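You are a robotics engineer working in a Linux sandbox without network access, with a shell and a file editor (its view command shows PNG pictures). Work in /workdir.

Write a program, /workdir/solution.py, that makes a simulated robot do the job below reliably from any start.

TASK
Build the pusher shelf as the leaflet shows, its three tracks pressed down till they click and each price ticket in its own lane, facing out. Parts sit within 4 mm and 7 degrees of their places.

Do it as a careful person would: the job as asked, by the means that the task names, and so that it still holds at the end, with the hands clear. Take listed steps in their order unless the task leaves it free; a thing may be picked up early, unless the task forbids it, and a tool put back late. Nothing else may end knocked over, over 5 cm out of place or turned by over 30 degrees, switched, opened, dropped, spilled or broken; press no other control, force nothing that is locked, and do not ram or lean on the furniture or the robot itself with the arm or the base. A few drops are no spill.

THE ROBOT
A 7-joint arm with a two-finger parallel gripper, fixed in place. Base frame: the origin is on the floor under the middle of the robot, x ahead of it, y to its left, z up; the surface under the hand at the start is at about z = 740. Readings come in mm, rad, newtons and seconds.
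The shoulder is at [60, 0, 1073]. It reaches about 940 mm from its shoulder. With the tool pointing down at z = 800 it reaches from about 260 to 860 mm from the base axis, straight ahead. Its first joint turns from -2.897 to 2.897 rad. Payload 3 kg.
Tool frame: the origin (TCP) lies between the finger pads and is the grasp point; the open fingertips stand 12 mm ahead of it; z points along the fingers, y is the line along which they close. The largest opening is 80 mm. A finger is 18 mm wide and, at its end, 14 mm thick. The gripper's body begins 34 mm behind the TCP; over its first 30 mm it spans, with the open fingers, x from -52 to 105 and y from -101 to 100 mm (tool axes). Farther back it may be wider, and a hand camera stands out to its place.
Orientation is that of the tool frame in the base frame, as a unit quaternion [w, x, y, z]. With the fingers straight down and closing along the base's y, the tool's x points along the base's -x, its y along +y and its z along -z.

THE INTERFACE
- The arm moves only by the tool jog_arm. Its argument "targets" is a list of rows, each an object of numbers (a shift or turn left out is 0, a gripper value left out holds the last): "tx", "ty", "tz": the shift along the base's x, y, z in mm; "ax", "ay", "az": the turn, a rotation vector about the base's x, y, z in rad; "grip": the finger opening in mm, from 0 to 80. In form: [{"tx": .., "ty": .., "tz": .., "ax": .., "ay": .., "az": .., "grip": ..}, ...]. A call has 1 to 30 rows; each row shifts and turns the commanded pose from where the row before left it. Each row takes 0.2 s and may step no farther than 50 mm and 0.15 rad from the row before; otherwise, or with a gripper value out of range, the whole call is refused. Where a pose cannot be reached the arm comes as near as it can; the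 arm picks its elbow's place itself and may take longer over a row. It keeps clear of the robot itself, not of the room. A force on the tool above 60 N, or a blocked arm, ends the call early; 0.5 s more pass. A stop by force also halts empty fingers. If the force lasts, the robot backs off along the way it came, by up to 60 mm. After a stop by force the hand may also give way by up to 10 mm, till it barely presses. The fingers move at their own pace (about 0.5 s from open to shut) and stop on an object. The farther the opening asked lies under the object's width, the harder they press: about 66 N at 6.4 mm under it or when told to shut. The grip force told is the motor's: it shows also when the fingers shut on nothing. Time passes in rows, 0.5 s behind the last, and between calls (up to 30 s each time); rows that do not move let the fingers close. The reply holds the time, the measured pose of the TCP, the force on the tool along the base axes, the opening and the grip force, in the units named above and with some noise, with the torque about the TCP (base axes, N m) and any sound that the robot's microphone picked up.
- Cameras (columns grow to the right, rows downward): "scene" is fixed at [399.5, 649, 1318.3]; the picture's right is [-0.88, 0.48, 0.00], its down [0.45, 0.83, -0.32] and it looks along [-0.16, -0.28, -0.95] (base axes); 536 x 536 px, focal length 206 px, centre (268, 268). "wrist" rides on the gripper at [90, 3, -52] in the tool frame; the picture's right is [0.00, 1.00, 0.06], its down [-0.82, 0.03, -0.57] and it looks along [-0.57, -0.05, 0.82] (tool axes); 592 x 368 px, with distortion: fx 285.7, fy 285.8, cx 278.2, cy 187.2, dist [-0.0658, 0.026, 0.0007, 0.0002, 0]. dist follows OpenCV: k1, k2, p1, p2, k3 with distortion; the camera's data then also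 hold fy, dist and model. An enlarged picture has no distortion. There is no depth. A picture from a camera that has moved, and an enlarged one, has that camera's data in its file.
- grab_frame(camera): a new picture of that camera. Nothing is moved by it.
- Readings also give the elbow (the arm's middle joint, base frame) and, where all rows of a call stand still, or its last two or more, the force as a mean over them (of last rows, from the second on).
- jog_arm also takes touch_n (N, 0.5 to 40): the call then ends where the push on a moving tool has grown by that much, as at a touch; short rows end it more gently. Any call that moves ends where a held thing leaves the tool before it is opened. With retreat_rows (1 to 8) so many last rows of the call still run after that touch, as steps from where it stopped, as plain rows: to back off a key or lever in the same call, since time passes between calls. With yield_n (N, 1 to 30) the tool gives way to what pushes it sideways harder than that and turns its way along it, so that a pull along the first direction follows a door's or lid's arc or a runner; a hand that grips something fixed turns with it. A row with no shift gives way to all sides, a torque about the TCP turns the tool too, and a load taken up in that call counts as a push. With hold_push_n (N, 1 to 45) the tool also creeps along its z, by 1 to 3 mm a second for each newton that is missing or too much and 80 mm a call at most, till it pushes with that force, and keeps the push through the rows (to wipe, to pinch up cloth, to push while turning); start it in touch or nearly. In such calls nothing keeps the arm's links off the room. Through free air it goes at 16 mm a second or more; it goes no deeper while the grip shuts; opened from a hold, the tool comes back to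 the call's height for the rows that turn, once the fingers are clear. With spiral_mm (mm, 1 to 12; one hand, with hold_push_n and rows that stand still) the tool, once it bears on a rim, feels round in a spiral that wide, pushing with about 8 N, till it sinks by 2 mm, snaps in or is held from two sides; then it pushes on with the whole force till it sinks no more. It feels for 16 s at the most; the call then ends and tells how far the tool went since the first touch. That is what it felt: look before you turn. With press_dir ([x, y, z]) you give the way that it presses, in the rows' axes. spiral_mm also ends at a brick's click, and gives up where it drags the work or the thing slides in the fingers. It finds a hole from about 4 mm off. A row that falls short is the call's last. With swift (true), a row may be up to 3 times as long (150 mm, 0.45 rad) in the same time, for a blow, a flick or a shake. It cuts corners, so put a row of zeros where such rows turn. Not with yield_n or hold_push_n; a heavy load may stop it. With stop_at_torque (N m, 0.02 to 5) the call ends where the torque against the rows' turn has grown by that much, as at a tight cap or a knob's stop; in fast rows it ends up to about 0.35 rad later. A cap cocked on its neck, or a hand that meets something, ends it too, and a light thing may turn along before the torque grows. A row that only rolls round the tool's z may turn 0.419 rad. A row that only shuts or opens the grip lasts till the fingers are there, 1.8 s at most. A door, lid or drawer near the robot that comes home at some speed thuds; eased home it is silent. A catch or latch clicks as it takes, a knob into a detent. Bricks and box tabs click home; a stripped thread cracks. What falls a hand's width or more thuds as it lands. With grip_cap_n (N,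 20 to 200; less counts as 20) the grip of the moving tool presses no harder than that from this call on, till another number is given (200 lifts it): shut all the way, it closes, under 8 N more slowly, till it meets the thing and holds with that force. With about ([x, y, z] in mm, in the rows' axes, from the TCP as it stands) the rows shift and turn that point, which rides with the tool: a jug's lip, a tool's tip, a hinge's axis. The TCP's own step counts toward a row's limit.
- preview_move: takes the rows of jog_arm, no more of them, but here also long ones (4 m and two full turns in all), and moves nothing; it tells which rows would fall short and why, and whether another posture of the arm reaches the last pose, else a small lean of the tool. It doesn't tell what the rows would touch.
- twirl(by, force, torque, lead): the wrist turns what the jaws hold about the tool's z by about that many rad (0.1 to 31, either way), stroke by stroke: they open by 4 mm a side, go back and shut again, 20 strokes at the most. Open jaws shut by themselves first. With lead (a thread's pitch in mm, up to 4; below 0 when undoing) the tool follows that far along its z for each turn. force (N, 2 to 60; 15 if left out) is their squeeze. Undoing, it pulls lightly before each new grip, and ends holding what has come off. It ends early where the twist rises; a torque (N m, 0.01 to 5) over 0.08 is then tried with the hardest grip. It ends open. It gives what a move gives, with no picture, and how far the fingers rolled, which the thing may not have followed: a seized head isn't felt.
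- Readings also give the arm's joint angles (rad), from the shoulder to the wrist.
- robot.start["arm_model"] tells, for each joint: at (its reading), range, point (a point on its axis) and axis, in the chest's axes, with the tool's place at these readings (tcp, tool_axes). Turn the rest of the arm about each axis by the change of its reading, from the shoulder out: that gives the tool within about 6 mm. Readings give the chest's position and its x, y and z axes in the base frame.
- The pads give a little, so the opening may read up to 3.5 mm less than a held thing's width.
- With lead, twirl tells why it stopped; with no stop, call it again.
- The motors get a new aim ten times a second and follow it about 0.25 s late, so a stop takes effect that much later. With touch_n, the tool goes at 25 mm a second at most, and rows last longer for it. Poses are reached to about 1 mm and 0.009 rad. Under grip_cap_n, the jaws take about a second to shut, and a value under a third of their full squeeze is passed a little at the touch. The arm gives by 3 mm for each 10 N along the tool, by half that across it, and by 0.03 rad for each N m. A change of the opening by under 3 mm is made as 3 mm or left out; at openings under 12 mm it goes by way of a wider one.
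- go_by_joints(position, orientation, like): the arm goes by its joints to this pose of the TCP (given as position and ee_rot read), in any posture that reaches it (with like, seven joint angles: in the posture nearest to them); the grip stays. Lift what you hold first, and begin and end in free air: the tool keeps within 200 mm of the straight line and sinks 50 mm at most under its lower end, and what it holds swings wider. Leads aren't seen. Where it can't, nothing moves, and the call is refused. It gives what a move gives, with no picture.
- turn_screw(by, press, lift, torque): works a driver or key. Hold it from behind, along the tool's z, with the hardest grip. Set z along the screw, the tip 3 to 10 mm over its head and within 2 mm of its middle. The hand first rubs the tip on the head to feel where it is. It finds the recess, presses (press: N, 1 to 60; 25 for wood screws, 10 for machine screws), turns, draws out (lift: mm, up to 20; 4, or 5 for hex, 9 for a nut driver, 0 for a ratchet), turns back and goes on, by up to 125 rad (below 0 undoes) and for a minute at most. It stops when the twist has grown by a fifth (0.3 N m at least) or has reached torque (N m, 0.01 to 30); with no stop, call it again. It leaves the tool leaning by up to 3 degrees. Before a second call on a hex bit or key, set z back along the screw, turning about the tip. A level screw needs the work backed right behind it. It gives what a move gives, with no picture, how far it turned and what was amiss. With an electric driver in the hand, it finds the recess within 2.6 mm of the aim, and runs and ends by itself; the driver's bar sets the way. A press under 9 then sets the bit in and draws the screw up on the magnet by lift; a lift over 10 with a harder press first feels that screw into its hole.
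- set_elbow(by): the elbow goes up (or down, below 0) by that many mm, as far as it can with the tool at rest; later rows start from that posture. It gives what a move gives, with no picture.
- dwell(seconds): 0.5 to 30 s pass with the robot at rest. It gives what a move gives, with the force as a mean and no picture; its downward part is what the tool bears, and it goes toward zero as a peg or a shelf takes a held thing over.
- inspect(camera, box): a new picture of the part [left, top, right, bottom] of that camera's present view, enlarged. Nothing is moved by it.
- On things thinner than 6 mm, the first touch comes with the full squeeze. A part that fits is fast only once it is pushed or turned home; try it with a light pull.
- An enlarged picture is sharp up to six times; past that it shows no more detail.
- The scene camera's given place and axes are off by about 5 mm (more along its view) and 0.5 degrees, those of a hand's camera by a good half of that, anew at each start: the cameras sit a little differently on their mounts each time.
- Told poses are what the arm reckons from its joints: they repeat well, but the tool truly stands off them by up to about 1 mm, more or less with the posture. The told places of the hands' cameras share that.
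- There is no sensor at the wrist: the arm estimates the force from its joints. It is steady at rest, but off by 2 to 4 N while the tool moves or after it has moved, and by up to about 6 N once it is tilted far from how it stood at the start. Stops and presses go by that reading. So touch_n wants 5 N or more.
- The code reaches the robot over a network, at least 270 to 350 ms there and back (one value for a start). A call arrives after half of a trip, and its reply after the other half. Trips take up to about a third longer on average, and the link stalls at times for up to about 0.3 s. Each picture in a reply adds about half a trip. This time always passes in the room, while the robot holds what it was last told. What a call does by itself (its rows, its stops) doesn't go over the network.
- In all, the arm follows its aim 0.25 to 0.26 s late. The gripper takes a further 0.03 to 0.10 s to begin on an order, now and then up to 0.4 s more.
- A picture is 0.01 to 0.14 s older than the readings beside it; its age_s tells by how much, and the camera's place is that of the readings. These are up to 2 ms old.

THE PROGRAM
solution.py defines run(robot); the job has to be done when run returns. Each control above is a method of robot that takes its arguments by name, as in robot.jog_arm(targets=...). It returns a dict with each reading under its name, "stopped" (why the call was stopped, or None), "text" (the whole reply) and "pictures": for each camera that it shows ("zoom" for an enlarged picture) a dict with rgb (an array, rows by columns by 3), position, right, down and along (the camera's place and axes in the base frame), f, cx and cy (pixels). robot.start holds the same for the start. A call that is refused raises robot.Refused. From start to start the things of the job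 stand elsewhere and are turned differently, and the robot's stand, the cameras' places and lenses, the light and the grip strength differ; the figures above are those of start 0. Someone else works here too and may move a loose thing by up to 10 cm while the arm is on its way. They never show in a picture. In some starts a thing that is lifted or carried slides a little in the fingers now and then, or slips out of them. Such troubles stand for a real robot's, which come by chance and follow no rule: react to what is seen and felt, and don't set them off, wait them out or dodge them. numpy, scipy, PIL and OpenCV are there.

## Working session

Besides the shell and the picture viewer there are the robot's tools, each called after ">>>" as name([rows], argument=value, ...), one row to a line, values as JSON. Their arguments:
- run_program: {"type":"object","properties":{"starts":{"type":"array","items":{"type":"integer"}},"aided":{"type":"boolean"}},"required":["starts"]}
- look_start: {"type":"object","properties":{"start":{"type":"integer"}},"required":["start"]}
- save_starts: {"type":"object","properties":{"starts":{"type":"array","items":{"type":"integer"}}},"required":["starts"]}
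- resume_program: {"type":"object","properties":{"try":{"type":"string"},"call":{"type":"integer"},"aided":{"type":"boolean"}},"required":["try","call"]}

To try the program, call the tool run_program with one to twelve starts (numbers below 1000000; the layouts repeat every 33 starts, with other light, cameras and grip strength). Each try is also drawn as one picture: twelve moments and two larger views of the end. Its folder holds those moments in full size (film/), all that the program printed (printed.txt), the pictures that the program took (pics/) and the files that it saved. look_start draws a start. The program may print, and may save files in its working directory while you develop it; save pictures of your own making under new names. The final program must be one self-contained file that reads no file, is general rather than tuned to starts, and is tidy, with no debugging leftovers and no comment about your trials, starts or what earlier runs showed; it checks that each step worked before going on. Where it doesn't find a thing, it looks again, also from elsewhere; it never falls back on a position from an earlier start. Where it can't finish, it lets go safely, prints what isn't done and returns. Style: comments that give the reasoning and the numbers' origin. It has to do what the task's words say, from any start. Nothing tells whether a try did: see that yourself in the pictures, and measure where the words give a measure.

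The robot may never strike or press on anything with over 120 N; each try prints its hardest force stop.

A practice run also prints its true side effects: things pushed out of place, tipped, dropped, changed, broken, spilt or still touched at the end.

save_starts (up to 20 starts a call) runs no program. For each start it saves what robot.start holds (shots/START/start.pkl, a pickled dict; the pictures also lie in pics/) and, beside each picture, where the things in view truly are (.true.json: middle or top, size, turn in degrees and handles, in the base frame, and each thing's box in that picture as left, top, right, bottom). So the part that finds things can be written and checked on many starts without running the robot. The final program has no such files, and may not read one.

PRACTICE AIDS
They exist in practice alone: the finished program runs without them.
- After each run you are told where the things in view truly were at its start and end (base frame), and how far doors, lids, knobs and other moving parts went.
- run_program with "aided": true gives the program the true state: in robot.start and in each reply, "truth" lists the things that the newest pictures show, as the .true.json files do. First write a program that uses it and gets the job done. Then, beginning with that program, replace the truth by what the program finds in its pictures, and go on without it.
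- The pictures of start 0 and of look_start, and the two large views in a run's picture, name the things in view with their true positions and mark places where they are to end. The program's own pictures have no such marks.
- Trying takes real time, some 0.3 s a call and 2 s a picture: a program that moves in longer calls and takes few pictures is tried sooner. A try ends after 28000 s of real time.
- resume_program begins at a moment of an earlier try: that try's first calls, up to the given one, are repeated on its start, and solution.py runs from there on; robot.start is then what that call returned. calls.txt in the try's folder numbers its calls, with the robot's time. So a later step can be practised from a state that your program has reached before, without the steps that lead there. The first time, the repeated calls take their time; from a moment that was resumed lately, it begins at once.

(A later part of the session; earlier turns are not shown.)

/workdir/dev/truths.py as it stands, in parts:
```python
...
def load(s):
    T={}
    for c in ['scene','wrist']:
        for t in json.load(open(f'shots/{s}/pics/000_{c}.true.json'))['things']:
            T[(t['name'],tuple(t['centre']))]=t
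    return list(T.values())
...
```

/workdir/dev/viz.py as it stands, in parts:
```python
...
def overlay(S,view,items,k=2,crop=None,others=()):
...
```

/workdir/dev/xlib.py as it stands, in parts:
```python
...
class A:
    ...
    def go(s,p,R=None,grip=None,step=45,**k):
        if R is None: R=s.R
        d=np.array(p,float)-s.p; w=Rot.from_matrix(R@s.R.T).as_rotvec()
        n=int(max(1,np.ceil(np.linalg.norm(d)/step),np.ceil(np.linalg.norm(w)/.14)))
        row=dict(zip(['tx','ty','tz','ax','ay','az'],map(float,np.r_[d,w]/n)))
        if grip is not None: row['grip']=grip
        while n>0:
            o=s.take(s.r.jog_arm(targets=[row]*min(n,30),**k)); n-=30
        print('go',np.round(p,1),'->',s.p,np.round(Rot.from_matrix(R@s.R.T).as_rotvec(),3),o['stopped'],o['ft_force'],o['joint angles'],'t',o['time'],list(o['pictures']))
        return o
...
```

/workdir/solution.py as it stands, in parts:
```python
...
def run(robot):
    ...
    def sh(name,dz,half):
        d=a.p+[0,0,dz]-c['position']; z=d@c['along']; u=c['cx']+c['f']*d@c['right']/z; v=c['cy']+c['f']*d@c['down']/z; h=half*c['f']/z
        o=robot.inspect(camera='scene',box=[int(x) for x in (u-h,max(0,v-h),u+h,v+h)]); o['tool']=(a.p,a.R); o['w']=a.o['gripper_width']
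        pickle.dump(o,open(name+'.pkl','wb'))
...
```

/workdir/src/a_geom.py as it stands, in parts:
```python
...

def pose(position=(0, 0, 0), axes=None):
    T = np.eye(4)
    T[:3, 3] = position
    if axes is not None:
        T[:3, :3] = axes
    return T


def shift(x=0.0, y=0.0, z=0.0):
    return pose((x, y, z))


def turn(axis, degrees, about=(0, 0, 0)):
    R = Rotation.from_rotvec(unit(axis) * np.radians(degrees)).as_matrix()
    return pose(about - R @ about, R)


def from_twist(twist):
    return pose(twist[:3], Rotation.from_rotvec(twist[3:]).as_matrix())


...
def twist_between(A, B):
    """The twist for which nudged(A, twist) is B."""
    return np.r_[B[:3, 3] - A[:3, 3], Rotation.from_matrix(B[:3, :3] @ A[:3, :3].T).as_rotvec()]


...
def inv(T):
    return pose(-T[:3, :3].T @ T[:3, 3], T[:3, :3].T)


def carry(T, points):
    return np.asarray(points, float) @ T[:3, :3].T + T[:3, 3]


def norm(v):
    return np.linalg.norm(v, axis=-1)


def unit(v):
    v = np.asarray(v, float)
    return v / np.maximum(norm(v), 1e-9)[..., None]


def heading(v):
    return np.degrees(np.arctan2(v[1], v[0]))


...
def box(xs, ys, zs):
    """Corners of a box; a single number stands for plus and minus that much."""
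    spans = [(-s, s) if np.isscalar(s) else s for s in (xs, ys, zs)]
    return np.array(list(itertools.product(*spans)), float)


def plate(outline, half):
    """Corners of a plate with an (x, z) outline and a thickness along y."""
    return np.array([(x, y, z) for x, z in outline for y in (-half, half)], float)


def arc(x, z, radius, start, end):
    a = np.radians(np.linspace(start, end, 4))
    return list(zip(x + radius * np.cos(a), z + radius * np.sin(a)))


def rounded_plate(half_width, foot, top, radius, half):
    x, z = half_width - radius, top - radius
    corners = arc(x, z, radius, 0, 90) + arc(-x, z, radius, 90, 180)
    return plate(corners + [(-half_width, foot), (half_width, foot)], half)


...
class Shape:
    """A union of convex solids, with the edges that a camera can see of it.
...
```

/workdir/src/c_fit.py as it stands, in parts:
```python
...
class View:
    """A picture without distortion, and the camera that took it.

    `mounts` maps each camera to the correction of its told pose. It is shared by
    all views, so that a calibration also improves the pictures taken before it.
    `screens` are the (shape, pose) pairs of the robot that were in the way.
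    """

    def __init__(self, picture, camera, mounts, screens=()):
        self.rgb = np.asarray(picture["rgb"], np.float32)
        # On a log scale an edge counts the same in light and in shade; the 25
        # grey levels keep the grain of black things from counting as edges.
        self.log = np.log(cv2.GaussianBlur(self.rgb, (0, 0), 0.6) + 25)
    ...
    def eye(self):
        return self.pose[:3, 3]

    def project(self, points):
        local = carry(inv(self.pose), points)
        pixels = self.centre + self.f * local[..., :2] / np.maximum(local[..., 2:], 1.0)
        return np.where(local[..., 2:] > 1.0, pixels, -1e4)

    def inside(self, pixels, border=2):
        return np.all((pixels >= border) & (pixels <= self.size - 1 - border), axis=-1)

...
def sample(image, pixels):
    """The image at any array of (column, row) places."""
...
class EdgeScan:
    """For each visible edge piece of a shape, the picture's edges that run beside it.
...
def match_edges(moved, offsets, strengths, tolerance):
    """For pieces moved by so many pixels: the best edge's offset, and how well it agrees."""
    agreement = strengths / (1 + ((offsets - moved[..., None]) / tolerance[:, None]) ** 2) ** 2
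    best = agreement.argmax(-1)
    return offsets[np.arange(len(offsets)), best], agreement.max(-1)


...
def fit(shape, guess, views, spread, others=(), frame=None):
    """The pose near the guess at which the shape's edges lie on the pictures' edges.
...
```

```bash
cd /workdir; cat > src/b_models.py <<'E'
# ----------------------------------------------------------------------------
# The kit, measured by triangulation in enlarged pictures. Its parts share one
# scale, which differs by some percent from kit to kit and is read off the pan.
# Each part's frame lies as the pan's does once the part is in place: x to the
# right, y to the rear, z up from the shoulder on which it sits.
# ----------------------------------------------------------------------------

LANES = (-84.0, 0.0, 84.0)
DIVIDER_LINES = (-126.0, -42.0, 42.0, 126.0)
FRONT_RAIL, REAR_RAIL, STOP_RAIL, TICKET_RAIL = -54.0, 96.0, -97.0, -125.0
RAIL_HALF_WIDTHS = {FRONT_RAIL: 18.1, REAR_RAIL: 18.1, STOP_RAIL: 8.3, TICKET_RAIL: 8.0}
PAN_HALF_WIDTH, PAN_HEIGHT, RAIL_HEIGHT = 136.7, 24.4, 11.3
STAND_HEIGHT = 20.3     # of the rack and of the holders in which the parts come
CHAMFER = 2.0           # of every slot: the aim has to be better than this
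TAB, PEG = 11.5, 10.5   # how far a plate's tab and a track's peg go into their slots
SOCKET_Y, BAR_TOP, SOCKET_TOP = 71.0, 11.0, 25.0

SOLIDS = {
    "track": [box(14, 100, (0, BAR_TOP)), box(13.8, (60.2, 81.8), (BAR_TOP, SOCKET_TOP)),
              box(7, (63, 87), (-PEG, 0)), box(7, (-87, -63), (-PEG, 0))],
    "paddle": [rounded_plate(25.8, 0, 59.7, 11, 4.9), box(9, 2.5, (-TAB, 0))],
    "divider": [carry(turn(Z, -90), plate(arc(89.7, 64.9, 15, 0, 90) + [(59.5, 79.9)] + arc(-98, 39.3, 6.7, 102, 180)
                                          + [(-104.7, 0), (104.7, 0)], 2)),
                box(2, (63, 87), (-TAB, 0)), box(2, (-87, -63), (-TAB, 0))],
    "stop": [rounded_plate(29.9, 0, 49.8, 7.5, 2.4), box(20, 2.4, (-TAB, 0))],
    "ticket": [box(28.7, 3.8, (0, 33.9)), box(15, 2.5, (-TAB, 0))],
}


def pan_shape(scale):
    """The pan, with the borders of its white rails and black slots as its edges."""
    slots = [(x, y, 7.2, 12.3) for x in LANES for y in (FRONT_RAIL, REAR_RAIL)]
    slots += [(x, y, 2.1, 12.3) for x in DIVIDER_LINES for y in (FRONT_RAIL, REAR_RAIL)]
    slots += [(x, STOP_RAIL, 20.2, 2.7) for x in LANES]
    marks = []
    for x, y, half_x, half_y in slots:
        for out, side in ((half_x * X, half_y * Y), (half_y * Y, half_x * X)):
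            for way in (out, -out):
                middle = way + (x, y, -CHAMFER)
                marks.append((middle - side, middle + side, unit(Z - 1.2 * unit(way)), -unit(way)))
    for y, way in itertools.product((FRONT_RAIL, REAR_RAIL, STOP_RAIL), (-1, 1)):
        side, end = y + way * RAIL_HALF_WIDTHS[y], way * PAN_HALF_WIDTH
        marks += [((-130, side, 0), (130, side, 0), -way * Y, way * Y),
                  ((-130, side, -RAIL_HEIGHT), (130, side, -RAIL_HEIGHT), unit(way * Y - 0.35 * Z), way * Y),
                  ((end, y - 7, 0), (end, y + 7, 0), -way * X, way * X)]
    solids = [box(PAN_HALF_WIDTH, 133, (-PAN_HEIGHT, -RAIL_HEIGHT))]
    solids += [box(PAN_HALF_WIDTH, (y - half, y + half), (-RAIL_HEIGHT, 0)) for y, half in RAIL_HALF_WIDTHS.items()]
    return Shape(solids, scale, marks, piece=26)


E
cat > src/d_find.py <<'E'
def guess_pan(view, height):
    """Where the pan's pattern of white rails on black best matches a picture: (pose, scale)."""
    step = 4.0
    patterns = {}
    for scale in (0.92, 0.97, 1.02, 1.08):
        x, y = np.meshgrid(*[np.arange(-31, 32) * step / scale] * 2)
        white = np.any([abs(y - rail) < RAIL_HALF_WIDTHS[rail] for rail in (FRONT_RAIL, REAR_RAIL, STOP_RAIL)], 0)
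        slots = np.any([(abs(x - lane) < 7) & (abs(y - rail) < 12) for lane in LANES for rail in (FRONT_RAIL, REAR_RAIL)], 0)
        patterns[scale] = cv2.GaussianBlur((white & ~slots).astype(np.float32), (0, 0), 0.8)
    x, y = np.meshgrid(*[np.arange(-1000, 1001, step)] * 2)
    grid = np.dstack([x, y, np.full_like(x, height)])
    grey = view.rgb.mean(2)
    # A little grain, so that a blank patch cannot correlate by chance.
    grain = np.random.default_rng(0).normal(0, 12, x.shape).astype(np.float32)
    found = []
    for yaw in range(0, 360, 5):
        pixels = view.project(carry(turn(Z, yaw), grid))
        flat = np.where(view.inside(pixels), sample(grey, pixels), 128) + grain
        for scale, pattern in patterns.items():
            _, score, _, (column, row) = cv2.minMaxLoc(cv2.matchTemplate(flat, pattern, cv2.TM_CCOEFF_NORMED))
            found.append((score, turn(Z, yaw) @ pose(grid[row + 31, column + 31]), scale))
    return max(found, key=lambda f: f[0])


def calibrate(views, pan, scale, mounts):
    """Solve the pan's pose and scale together with how both cameras really sit.

    The hand has turned and tilted between the views, so an error of the camera's
    mount shows as a pan that seems to move. Each view is first fitted by itself
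    to pair the edges, then all pairs are adjusted at once.
    """
    def unpack(x):
        mounts["wrist"], mounts["scene"] = from_twist(x[5:11]), from_twist(x[11:17])
        return pose(x[:3]) @ turn(Z, x[3]), x[4]

    def misfits(x):
        T, size = unpack(x)
        # The arm's own error, a few tenths of a mm, is free to differ from view to view.
        slack = x[17:].reshape(-1, 3)
        edges = [trust * np.sum((view.project(carry(T, size * points) + loose) - pixels) * across, 1)
                 for (view, points, pixels, across, trust), loose in zip(pairs, slack)]
        return np.concatenate([*edges, x[5:17] / mount_error, slack.ravel() / 0.25])

    mount_error = np.repeat([2.5, 0.004, 5.0, 0.008], 3)    # as the robot's data sheet gives it
    x = np.r_[pan[:3, 3], heading(pan[:, 0]), scale, np.zeros(12 + 3 * len(views))]
    for spread in ((7, 7, 12, 0.4, 0.4, 1.5), (3, 3, 3, 0.2, 0.2, 0.5)):
        pan, scale = unpack(x)
        shape, pairs = pan_shape(scale), []
        for view in views:
            seen = fit(shape, pan, [view], spread)
            scan = EdgeScan(shape, seen.pose, view, 0)
            still = np.zeros(len(scan.middle))
            offsets, agreement = match_edges(still, scan.offsets, scan.strengths, still + 2)
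            pairs.append((view, carry(inv(seen.pose), scan.middle) / scale, scan.pixel + offsets[:, None] * scan.across,
                          scan.across, 2 * np.sqrt(agreement * scan.weight) * (seen.quality > 0.55)))
        x = least_squares(misfits, x, x_scale="jac", max_nfev=12).x
    return unpack(x)


E
cat > src/e_arm.py <<'E'
# ----------------------------------------------------------------------------
# The arm
# ----------------------------------------------------------------------------

DOWN = pose(axes=np.diag([-1.0, 1.0, -1.0]))    # fingers down, camera towards the robot


class Trouble(Exception):
    """A step didn't go as planned."""


class Kinematics:
    """Tells beforehand which poses the arm reaches, and in which posture."""

    def __init__(self, start):
        model = start["arm_model"]
        chest = pose(start["chest position"], np.transpose(start["chest axes"]))
        self.zero = np.array(model["at"])
        self.points = carry(chest, model["point"])
        self.axes = unit(np.array(model["axis"]) @ chest[:3, :3].T)
        self.tool = tool_pose(start)
        self.skew = np.array([np.cross(np.eye(3), axis) for axis in self.axes])
        self.low, self.high = np.transpose(model["range"]) + [[0.1], [-0.1]]
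        # The elbow is straight at 0.47 rad; 0.8 keeps 10 mm of reach in hand.
        self.low[3] = 0.8

    def forward(self, joints):
        """The tool's pose, and each joint's point and axis."""
        a = (joints - self.zero)[:, None, None]
        turns = np.eye(3) + np.sin(a) * self.skew + (1 - np.cos(a)) * self.skew @ self.skew
        R, t, points, axes = np.eye(3), np.zeros(3), [], []
        for point, axis, step in zip(self.points, self.axes, turns):
            points.append(R @ point + t)
            axes.append(R @ axis)
            R = R @ step
            t = points[-1] - R @ point
        return pose(t, R) @ self.tool, np.array(points), np.array(axes)

    def solve(self, T, seed=None):
        """Joint angles for a tool pose with the elbow up, or None."""
        if seed is None:
            bearing = np.radians(heading(T[:3, 3] - 200 * T[:3, 2] - self.points[0]))
            middle = (self.low[6] + self.high[6]) / 2
            roll = bearing - np.radians(heading(np.cross(T[:3, 1], Z) - T[:3, 0]))
            seed = [bearing, 0.3, 0, 1.9, 0, 1.0, middle + (roll - middle + np.pi) % (2 * np.pi) - np.pi]
        joints = np.clip(seed, self.low, self.high)
        weights = np.repeat([1 / 300, 1], 3)
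        last = np.inf
        for count in range(40):
            tool, points, axes = self.forward(joints)
            error = weights * twist_between(tool, T)
            if norm(error) < 0.001:
                return joints
            if count > 6 and norm(error) > 0.97 * last:
                return None
            last = norm(error)
            jacobian = (weights * np.c_[np.cross(axes, tool[:3, 3] - points), axes]).T
            # The shoulder's twist is used sparingly, a joint at its limit not at all.
            ease = np.array([1, 1, 0.2, 1, 1, 1, 1])
            for _ in range(2):
                step = ease * (jacobian.T @ np.linalg.solve(jacobian * ease @ jacobian.T + 0.001 * np.eye(6), error))
                ease[((joints <= self.low) & (step < 0)) | ((joints >= self.high) & (step > 0))] = 0
            joints = np.clip(joints + step / max(1, 2 * abs(step).max()), self.low, self.high)
        return None


def tool_pose(reply):
    return pose(reply["position"], Rotation.from_quat(np.roll(reply["ee_rot"], -1)).as_matrix())


def finger_solids(opening):
    """The two fingers in the tool frame: a pad 18 mm square, and a shank that steps outward."""
    inner = opening / 2
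    solids = [box(9, (inner, inner + 14), (-6, 12)),
              np.vstack([box(9, (inner + 8, inner + 14), (-6, -5.9)), box(10.5, (inner + 11, inner + 26), (-34, -22))])]
    return solids + [s * (1, -1, 1) for s in solids]


class Arm:
    """The robot's controls, and its latest readings."""

    def __init__(self, robot):
        self.robot = robot
        self.note(robot.start)
        self.kinematics = Kinematics(robot.start)
        self.shoulder = self.kinematics.points[0]
        self.cameras = robot.start["pictures"]
        self.mounts = {"wrist": np.eye(4), "scene": np.eye(4)}
        self.lens = inv(self.tool) @ View(self.cameras["wrist"], "wrist", self.mounts).told
        self.first_view = View(self.cameras["scene"], "scene", self.mounts)

    def note(self, reply):
        self.reply = reply
        self.tool = tool_pose(reply)
        self.joints = np.array(reply["joint angles"])
        self.opening = reply["gripper_width"]
        self.force = np.array(reply["ft_force"])

    def swing(self, T, joints):
        """Go by the joints."""
        quaternion = np.roll(Rotation.from_matrix(T[:3, :3]).as_quat(), 1)
        self.note(self.robot.go_by_joints(position=T[:3, 3].tolist(), orientation=quaternion.tolist(), like=joints.tolist()))

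    def picture(self, camera="wrist", points=None):
        """A new picture, enlarged on the points if there are any."""
        data = self.cameras[camera]
        size = np.array(data["rgb"].shape[1::-1])
        middle, half = size / 2, size / 2
        if points is not None:
            local = carry(inv(self.tool @ self.lens if camera == "wrist" else self.first_view.pose), points)
            pixels = np.clip((data["cx"], data["cy"]) + data["f"] * local[:, :2] / np.maximum(local[:, 2:], 1), 0, size)
            half = half * np.clip(((np.ptp(pixels, axis=0) + 16) / size).max(), 1 / 6, 1)
            middle = np.clip((pixels.min(0) + pixels.max(0)) / 2, half, size - half)
        reply = self.robot.inspect(camera=camera, box=np.r_[middle - half, middle + half].round().astype(int).tolist())
        return View(reply["pictures"]["zoom"], camera, self.mounts, [(Shape(finger_solids(self.opening)), self.tool)])

    def viewpoint(self, target, distance, yaw, tilt):
        """The tool pose from which the camera sees the target clear of the fingers."""
        T = turn(Z, yaw) @ turn(Y, tilt) @ DOWN
        # The fingertips lie 52 degrees off the tool's z as the camera sees them.
        sight = turn(Y, -28)[:3, 2]
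        return pose(target - carry(T, self.lens[:3, 3] + distance * sight)) @ T


E
cat src/a_geom.py src/b_models.py src/c_fit.py src/d_find.py src/e_arm.py > dev/core0.py
cat > dev/t_pan.py <<'E'
import sys,pickle,time; sys.path.insert(0,'dev')
import core0 as S
from core0 import *
from viz import *
ims=[];lab=[]
for s in list(range(37))+[66,67,99]:
    d=pickle.load(open(f'shots/{s}/start.pkl','rb'))
    v=View(d['pictures']['scene'],'scene',{'scene':np.eye(4)})
    t=time.time(); sc,T,scale=guess_pan(v,765)
    ims.append(overlay(S,v,[(pan_shape(scale),T)],k=3,crop=30)); lab.append(f'{s} {sc:.2f} {scale}')
print(time.time()-t)
grid(ims,10,150,130,'pics/m.jpg',lab)
class Rb: start=d
a=Arm(Rb)
t=time.time()
for yaw in range(0,360,30): print(yaw,np.round(q,2) if (q:=a.kinematics.solve(shift(600,0,800)@turn(Z,yaw)@DOWN)) is not None else None)
print((time.time()-t)/12)
E
python3 dev/t_pan.py
```

```text
2.187838554382324
0 [ 0.    0.46  0.    2.24  0.    0.44 -0.  ]
30 [ 0.    0.46  0.    2.24  0.    0.44 -0.52]
60 [ 0.    0.46  0.    2.24  0.    0.44 -1.05]
90 [ 0.    0.46 -0.    2.24 -0.    0.44 -1.57]
120 [ 0.    0.46 -0.    2.24 -0.    0.44 -2.09]
150 [-0.    0.46 -0.    2.24 -0.    0.44 -2.62]
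180 [-0.    0.46 -0.    2.24 -0.    0.44 -3.14]
210 [-0.34  0.49  0.31  2.23 -0.33  0.46 -3.44]
240 [ 0.34  0.49 -0.31  2.23  0.33  0.46  1.87]
270 [-0.    0.46  0.    2.24  0.    0.44  1.57]
300 [-0.    0.46  0.    2.24  0.    0.44  1.05]
330 [-0.    0.46  0.    2.24  0.    0.44  0.52]
0.0007941722869873047
```

View /workdir/pics/m.jpg

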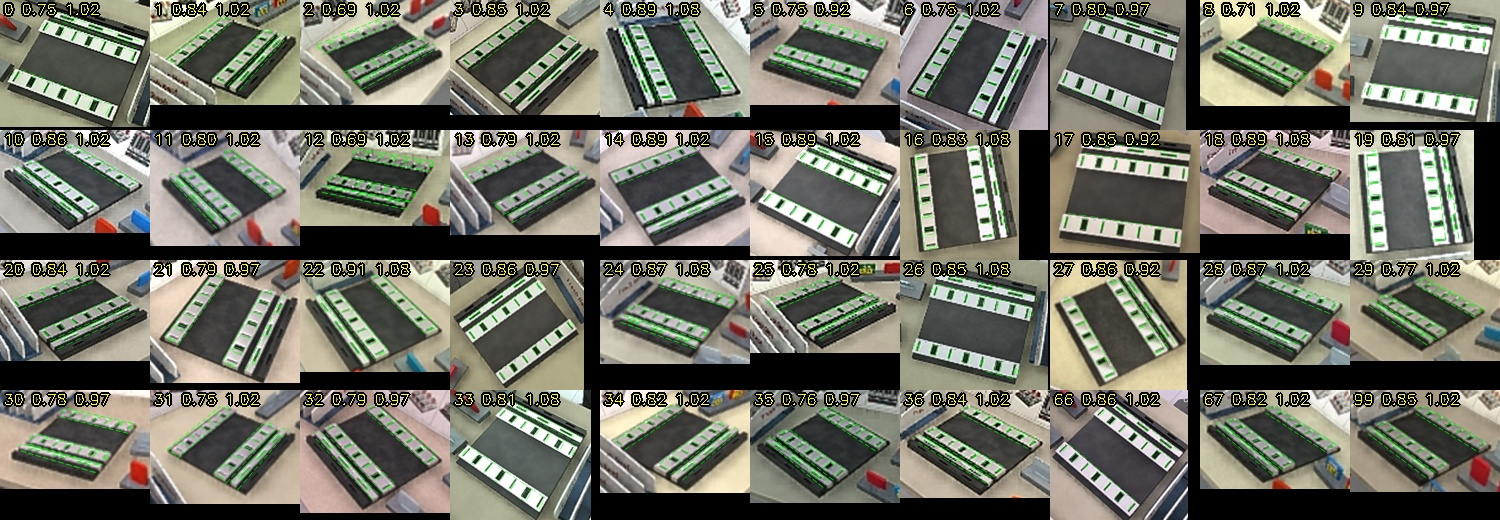

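```bash
cd /workdir; cat > dev/rec.py <<'E'


# ---- development only: records every call for offline replay ----
import pickle as _pickle, time as _time
class _Rec:
    def __init__(s, robot):
        s._r = robot; s.start = robot.start; s.Refused = robot.Refused; s.log = []
    def __getattr__(s, name):
        f = getattr(s._r, name)
        def call(**k):
            try: o = f(**k)
            except s._r.Refused as e:
                s.log.append((name, k, str(e))); raise
            c = dict(o); c['pictures'] = {n: {a: b for a, b in p.items() if a != 'rgb'} for n, p in o.get('pictures', {}).items()}
            s.log.append((name, k, c)); s.last = o
            return o
        return call
_run = run
def run(robot):
    global _REC
    r = _REC = _Rec(robot); t = _time.time(); c = _time.process_time()
    try: _run(r)
    finally:
        _pickle.dump((robot.start, r.log), open('log.pkl', 'wb'))
        print('real %.0f cpu %.0f' % (_time.time() - t, _time.process_time() - c))
E
cat > dev/replay.py <<'E'
import pickle,glob,cv2,numpy as np,re
class End(BaseException): pass
class Replay:
    class Refused(Exception): pass
    def __init__(s,d,stop=None):
        s.start,s.log=pickle.load(open(d+'/log.pkl','rb')); s.i=0; s.dir=d; s.stop=stop
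        fs=sorted((f for f in glob.glob(d+'/pics/*_zoom.png')),key=lambda f:int(f.split('/')[-1].split('_')[0]))
        idx=[i for i,l in enumerate(s.log) if l[0]=='inspect' and not isinstance(l[2],str)]
        s.files=dict(zip(idx,fs[len(fs)-len(idx):]))
    def get(s,i):
        n,k,o=s.log[i]
        if i in s.files:
            o=dict(o); o['pictures']={'zoom':dict(o['pictures']['zoom'],rgb=cv2.imread(s.files[i])[:,:,::-1].copy())}
        return o
    def __getattr__(s,name):
        def call(**k):
            if s.i>=len(s.log) or s.log[s.i][0]!=name or s.i==s.stop: raise End(f'{s.i} {name}')
            o=s.get(s.i); s.i+=1
            if isinstance(o,str): raise s.Refused(o)
            s.last=o
            return o
        return call
E
cat > dev/collect.py <<'E'
def look(arm, target, distance, yaw, tilt, points=None):
    out = unit((target - arm.shoulder) * (1, 1, 0))
    for lean in (0, 8, 16, 24, 32, 40):
        T = turn(np.cross(out, Z), lean, target) @ arm.viewpoint(target, distance, heading(out) + yaw, tilt)
        q = arm.kinematics.solve(T)
        if q is not None:
            try: arm.swing(T, q)
            except arm.robot.Refused as e:
                print('refused', q.round(2), e); continue
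            if arm.reply['stopped'] or abs(arm.joints-q).max()>.15: print(arm.reply['stopped'], q.round(2), arm.joints)
            return arm.picture('wrist', points)
def collect(robot):
    arm = Arm(robot)
    _, pan, scale = guess_pan(arm.first_view, 765)
    c = pan[:3, 3]
    corners = carry(pan, box(170, 170, (0, 0)))
    views = [look(arm, c, 400, yaw, tilt, corners) for yaw, tilt in ((0, 20), (-90, 0), (0, -15), (90, 0), (170, 15))]
    out = unit((c - arm.shoulder) * (1, 1, 0))
    leaf = look(arm, c + 330 * out + 100 * Z, 480, 0, -30)
    sv = []; sc = []
    for da, dr, yaw, dist in ((-20, 60, 0, 480), (-30, 0, -90, 450), (-42, 20, 0, 480), (22, 60, 0, 480), (28, 60, 90, 450), (45, 140, 0, 480), (50, 140, 90, 450)):
        sv.append(look(arm, carry(turn(Z, da, arm.shoulder), c + dr * out), dist, yaw, 15))
        if da in (-42, 50):
            sc.append(arm.picture('scene', carry(turn(Z, -np.sign(da) * 35, arm.shoulder), c + 80 * out) + box(230, 230, (0, 0))))
            views.append(arm.picture('scene', corners))
    return arm, pan, scale, views, leaf, sv, sc
def run(robot): collect(robot)
E
cat dev/core0.py dev/collect.py dev/rec.py > solution.py
```

```text
(no output)
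```

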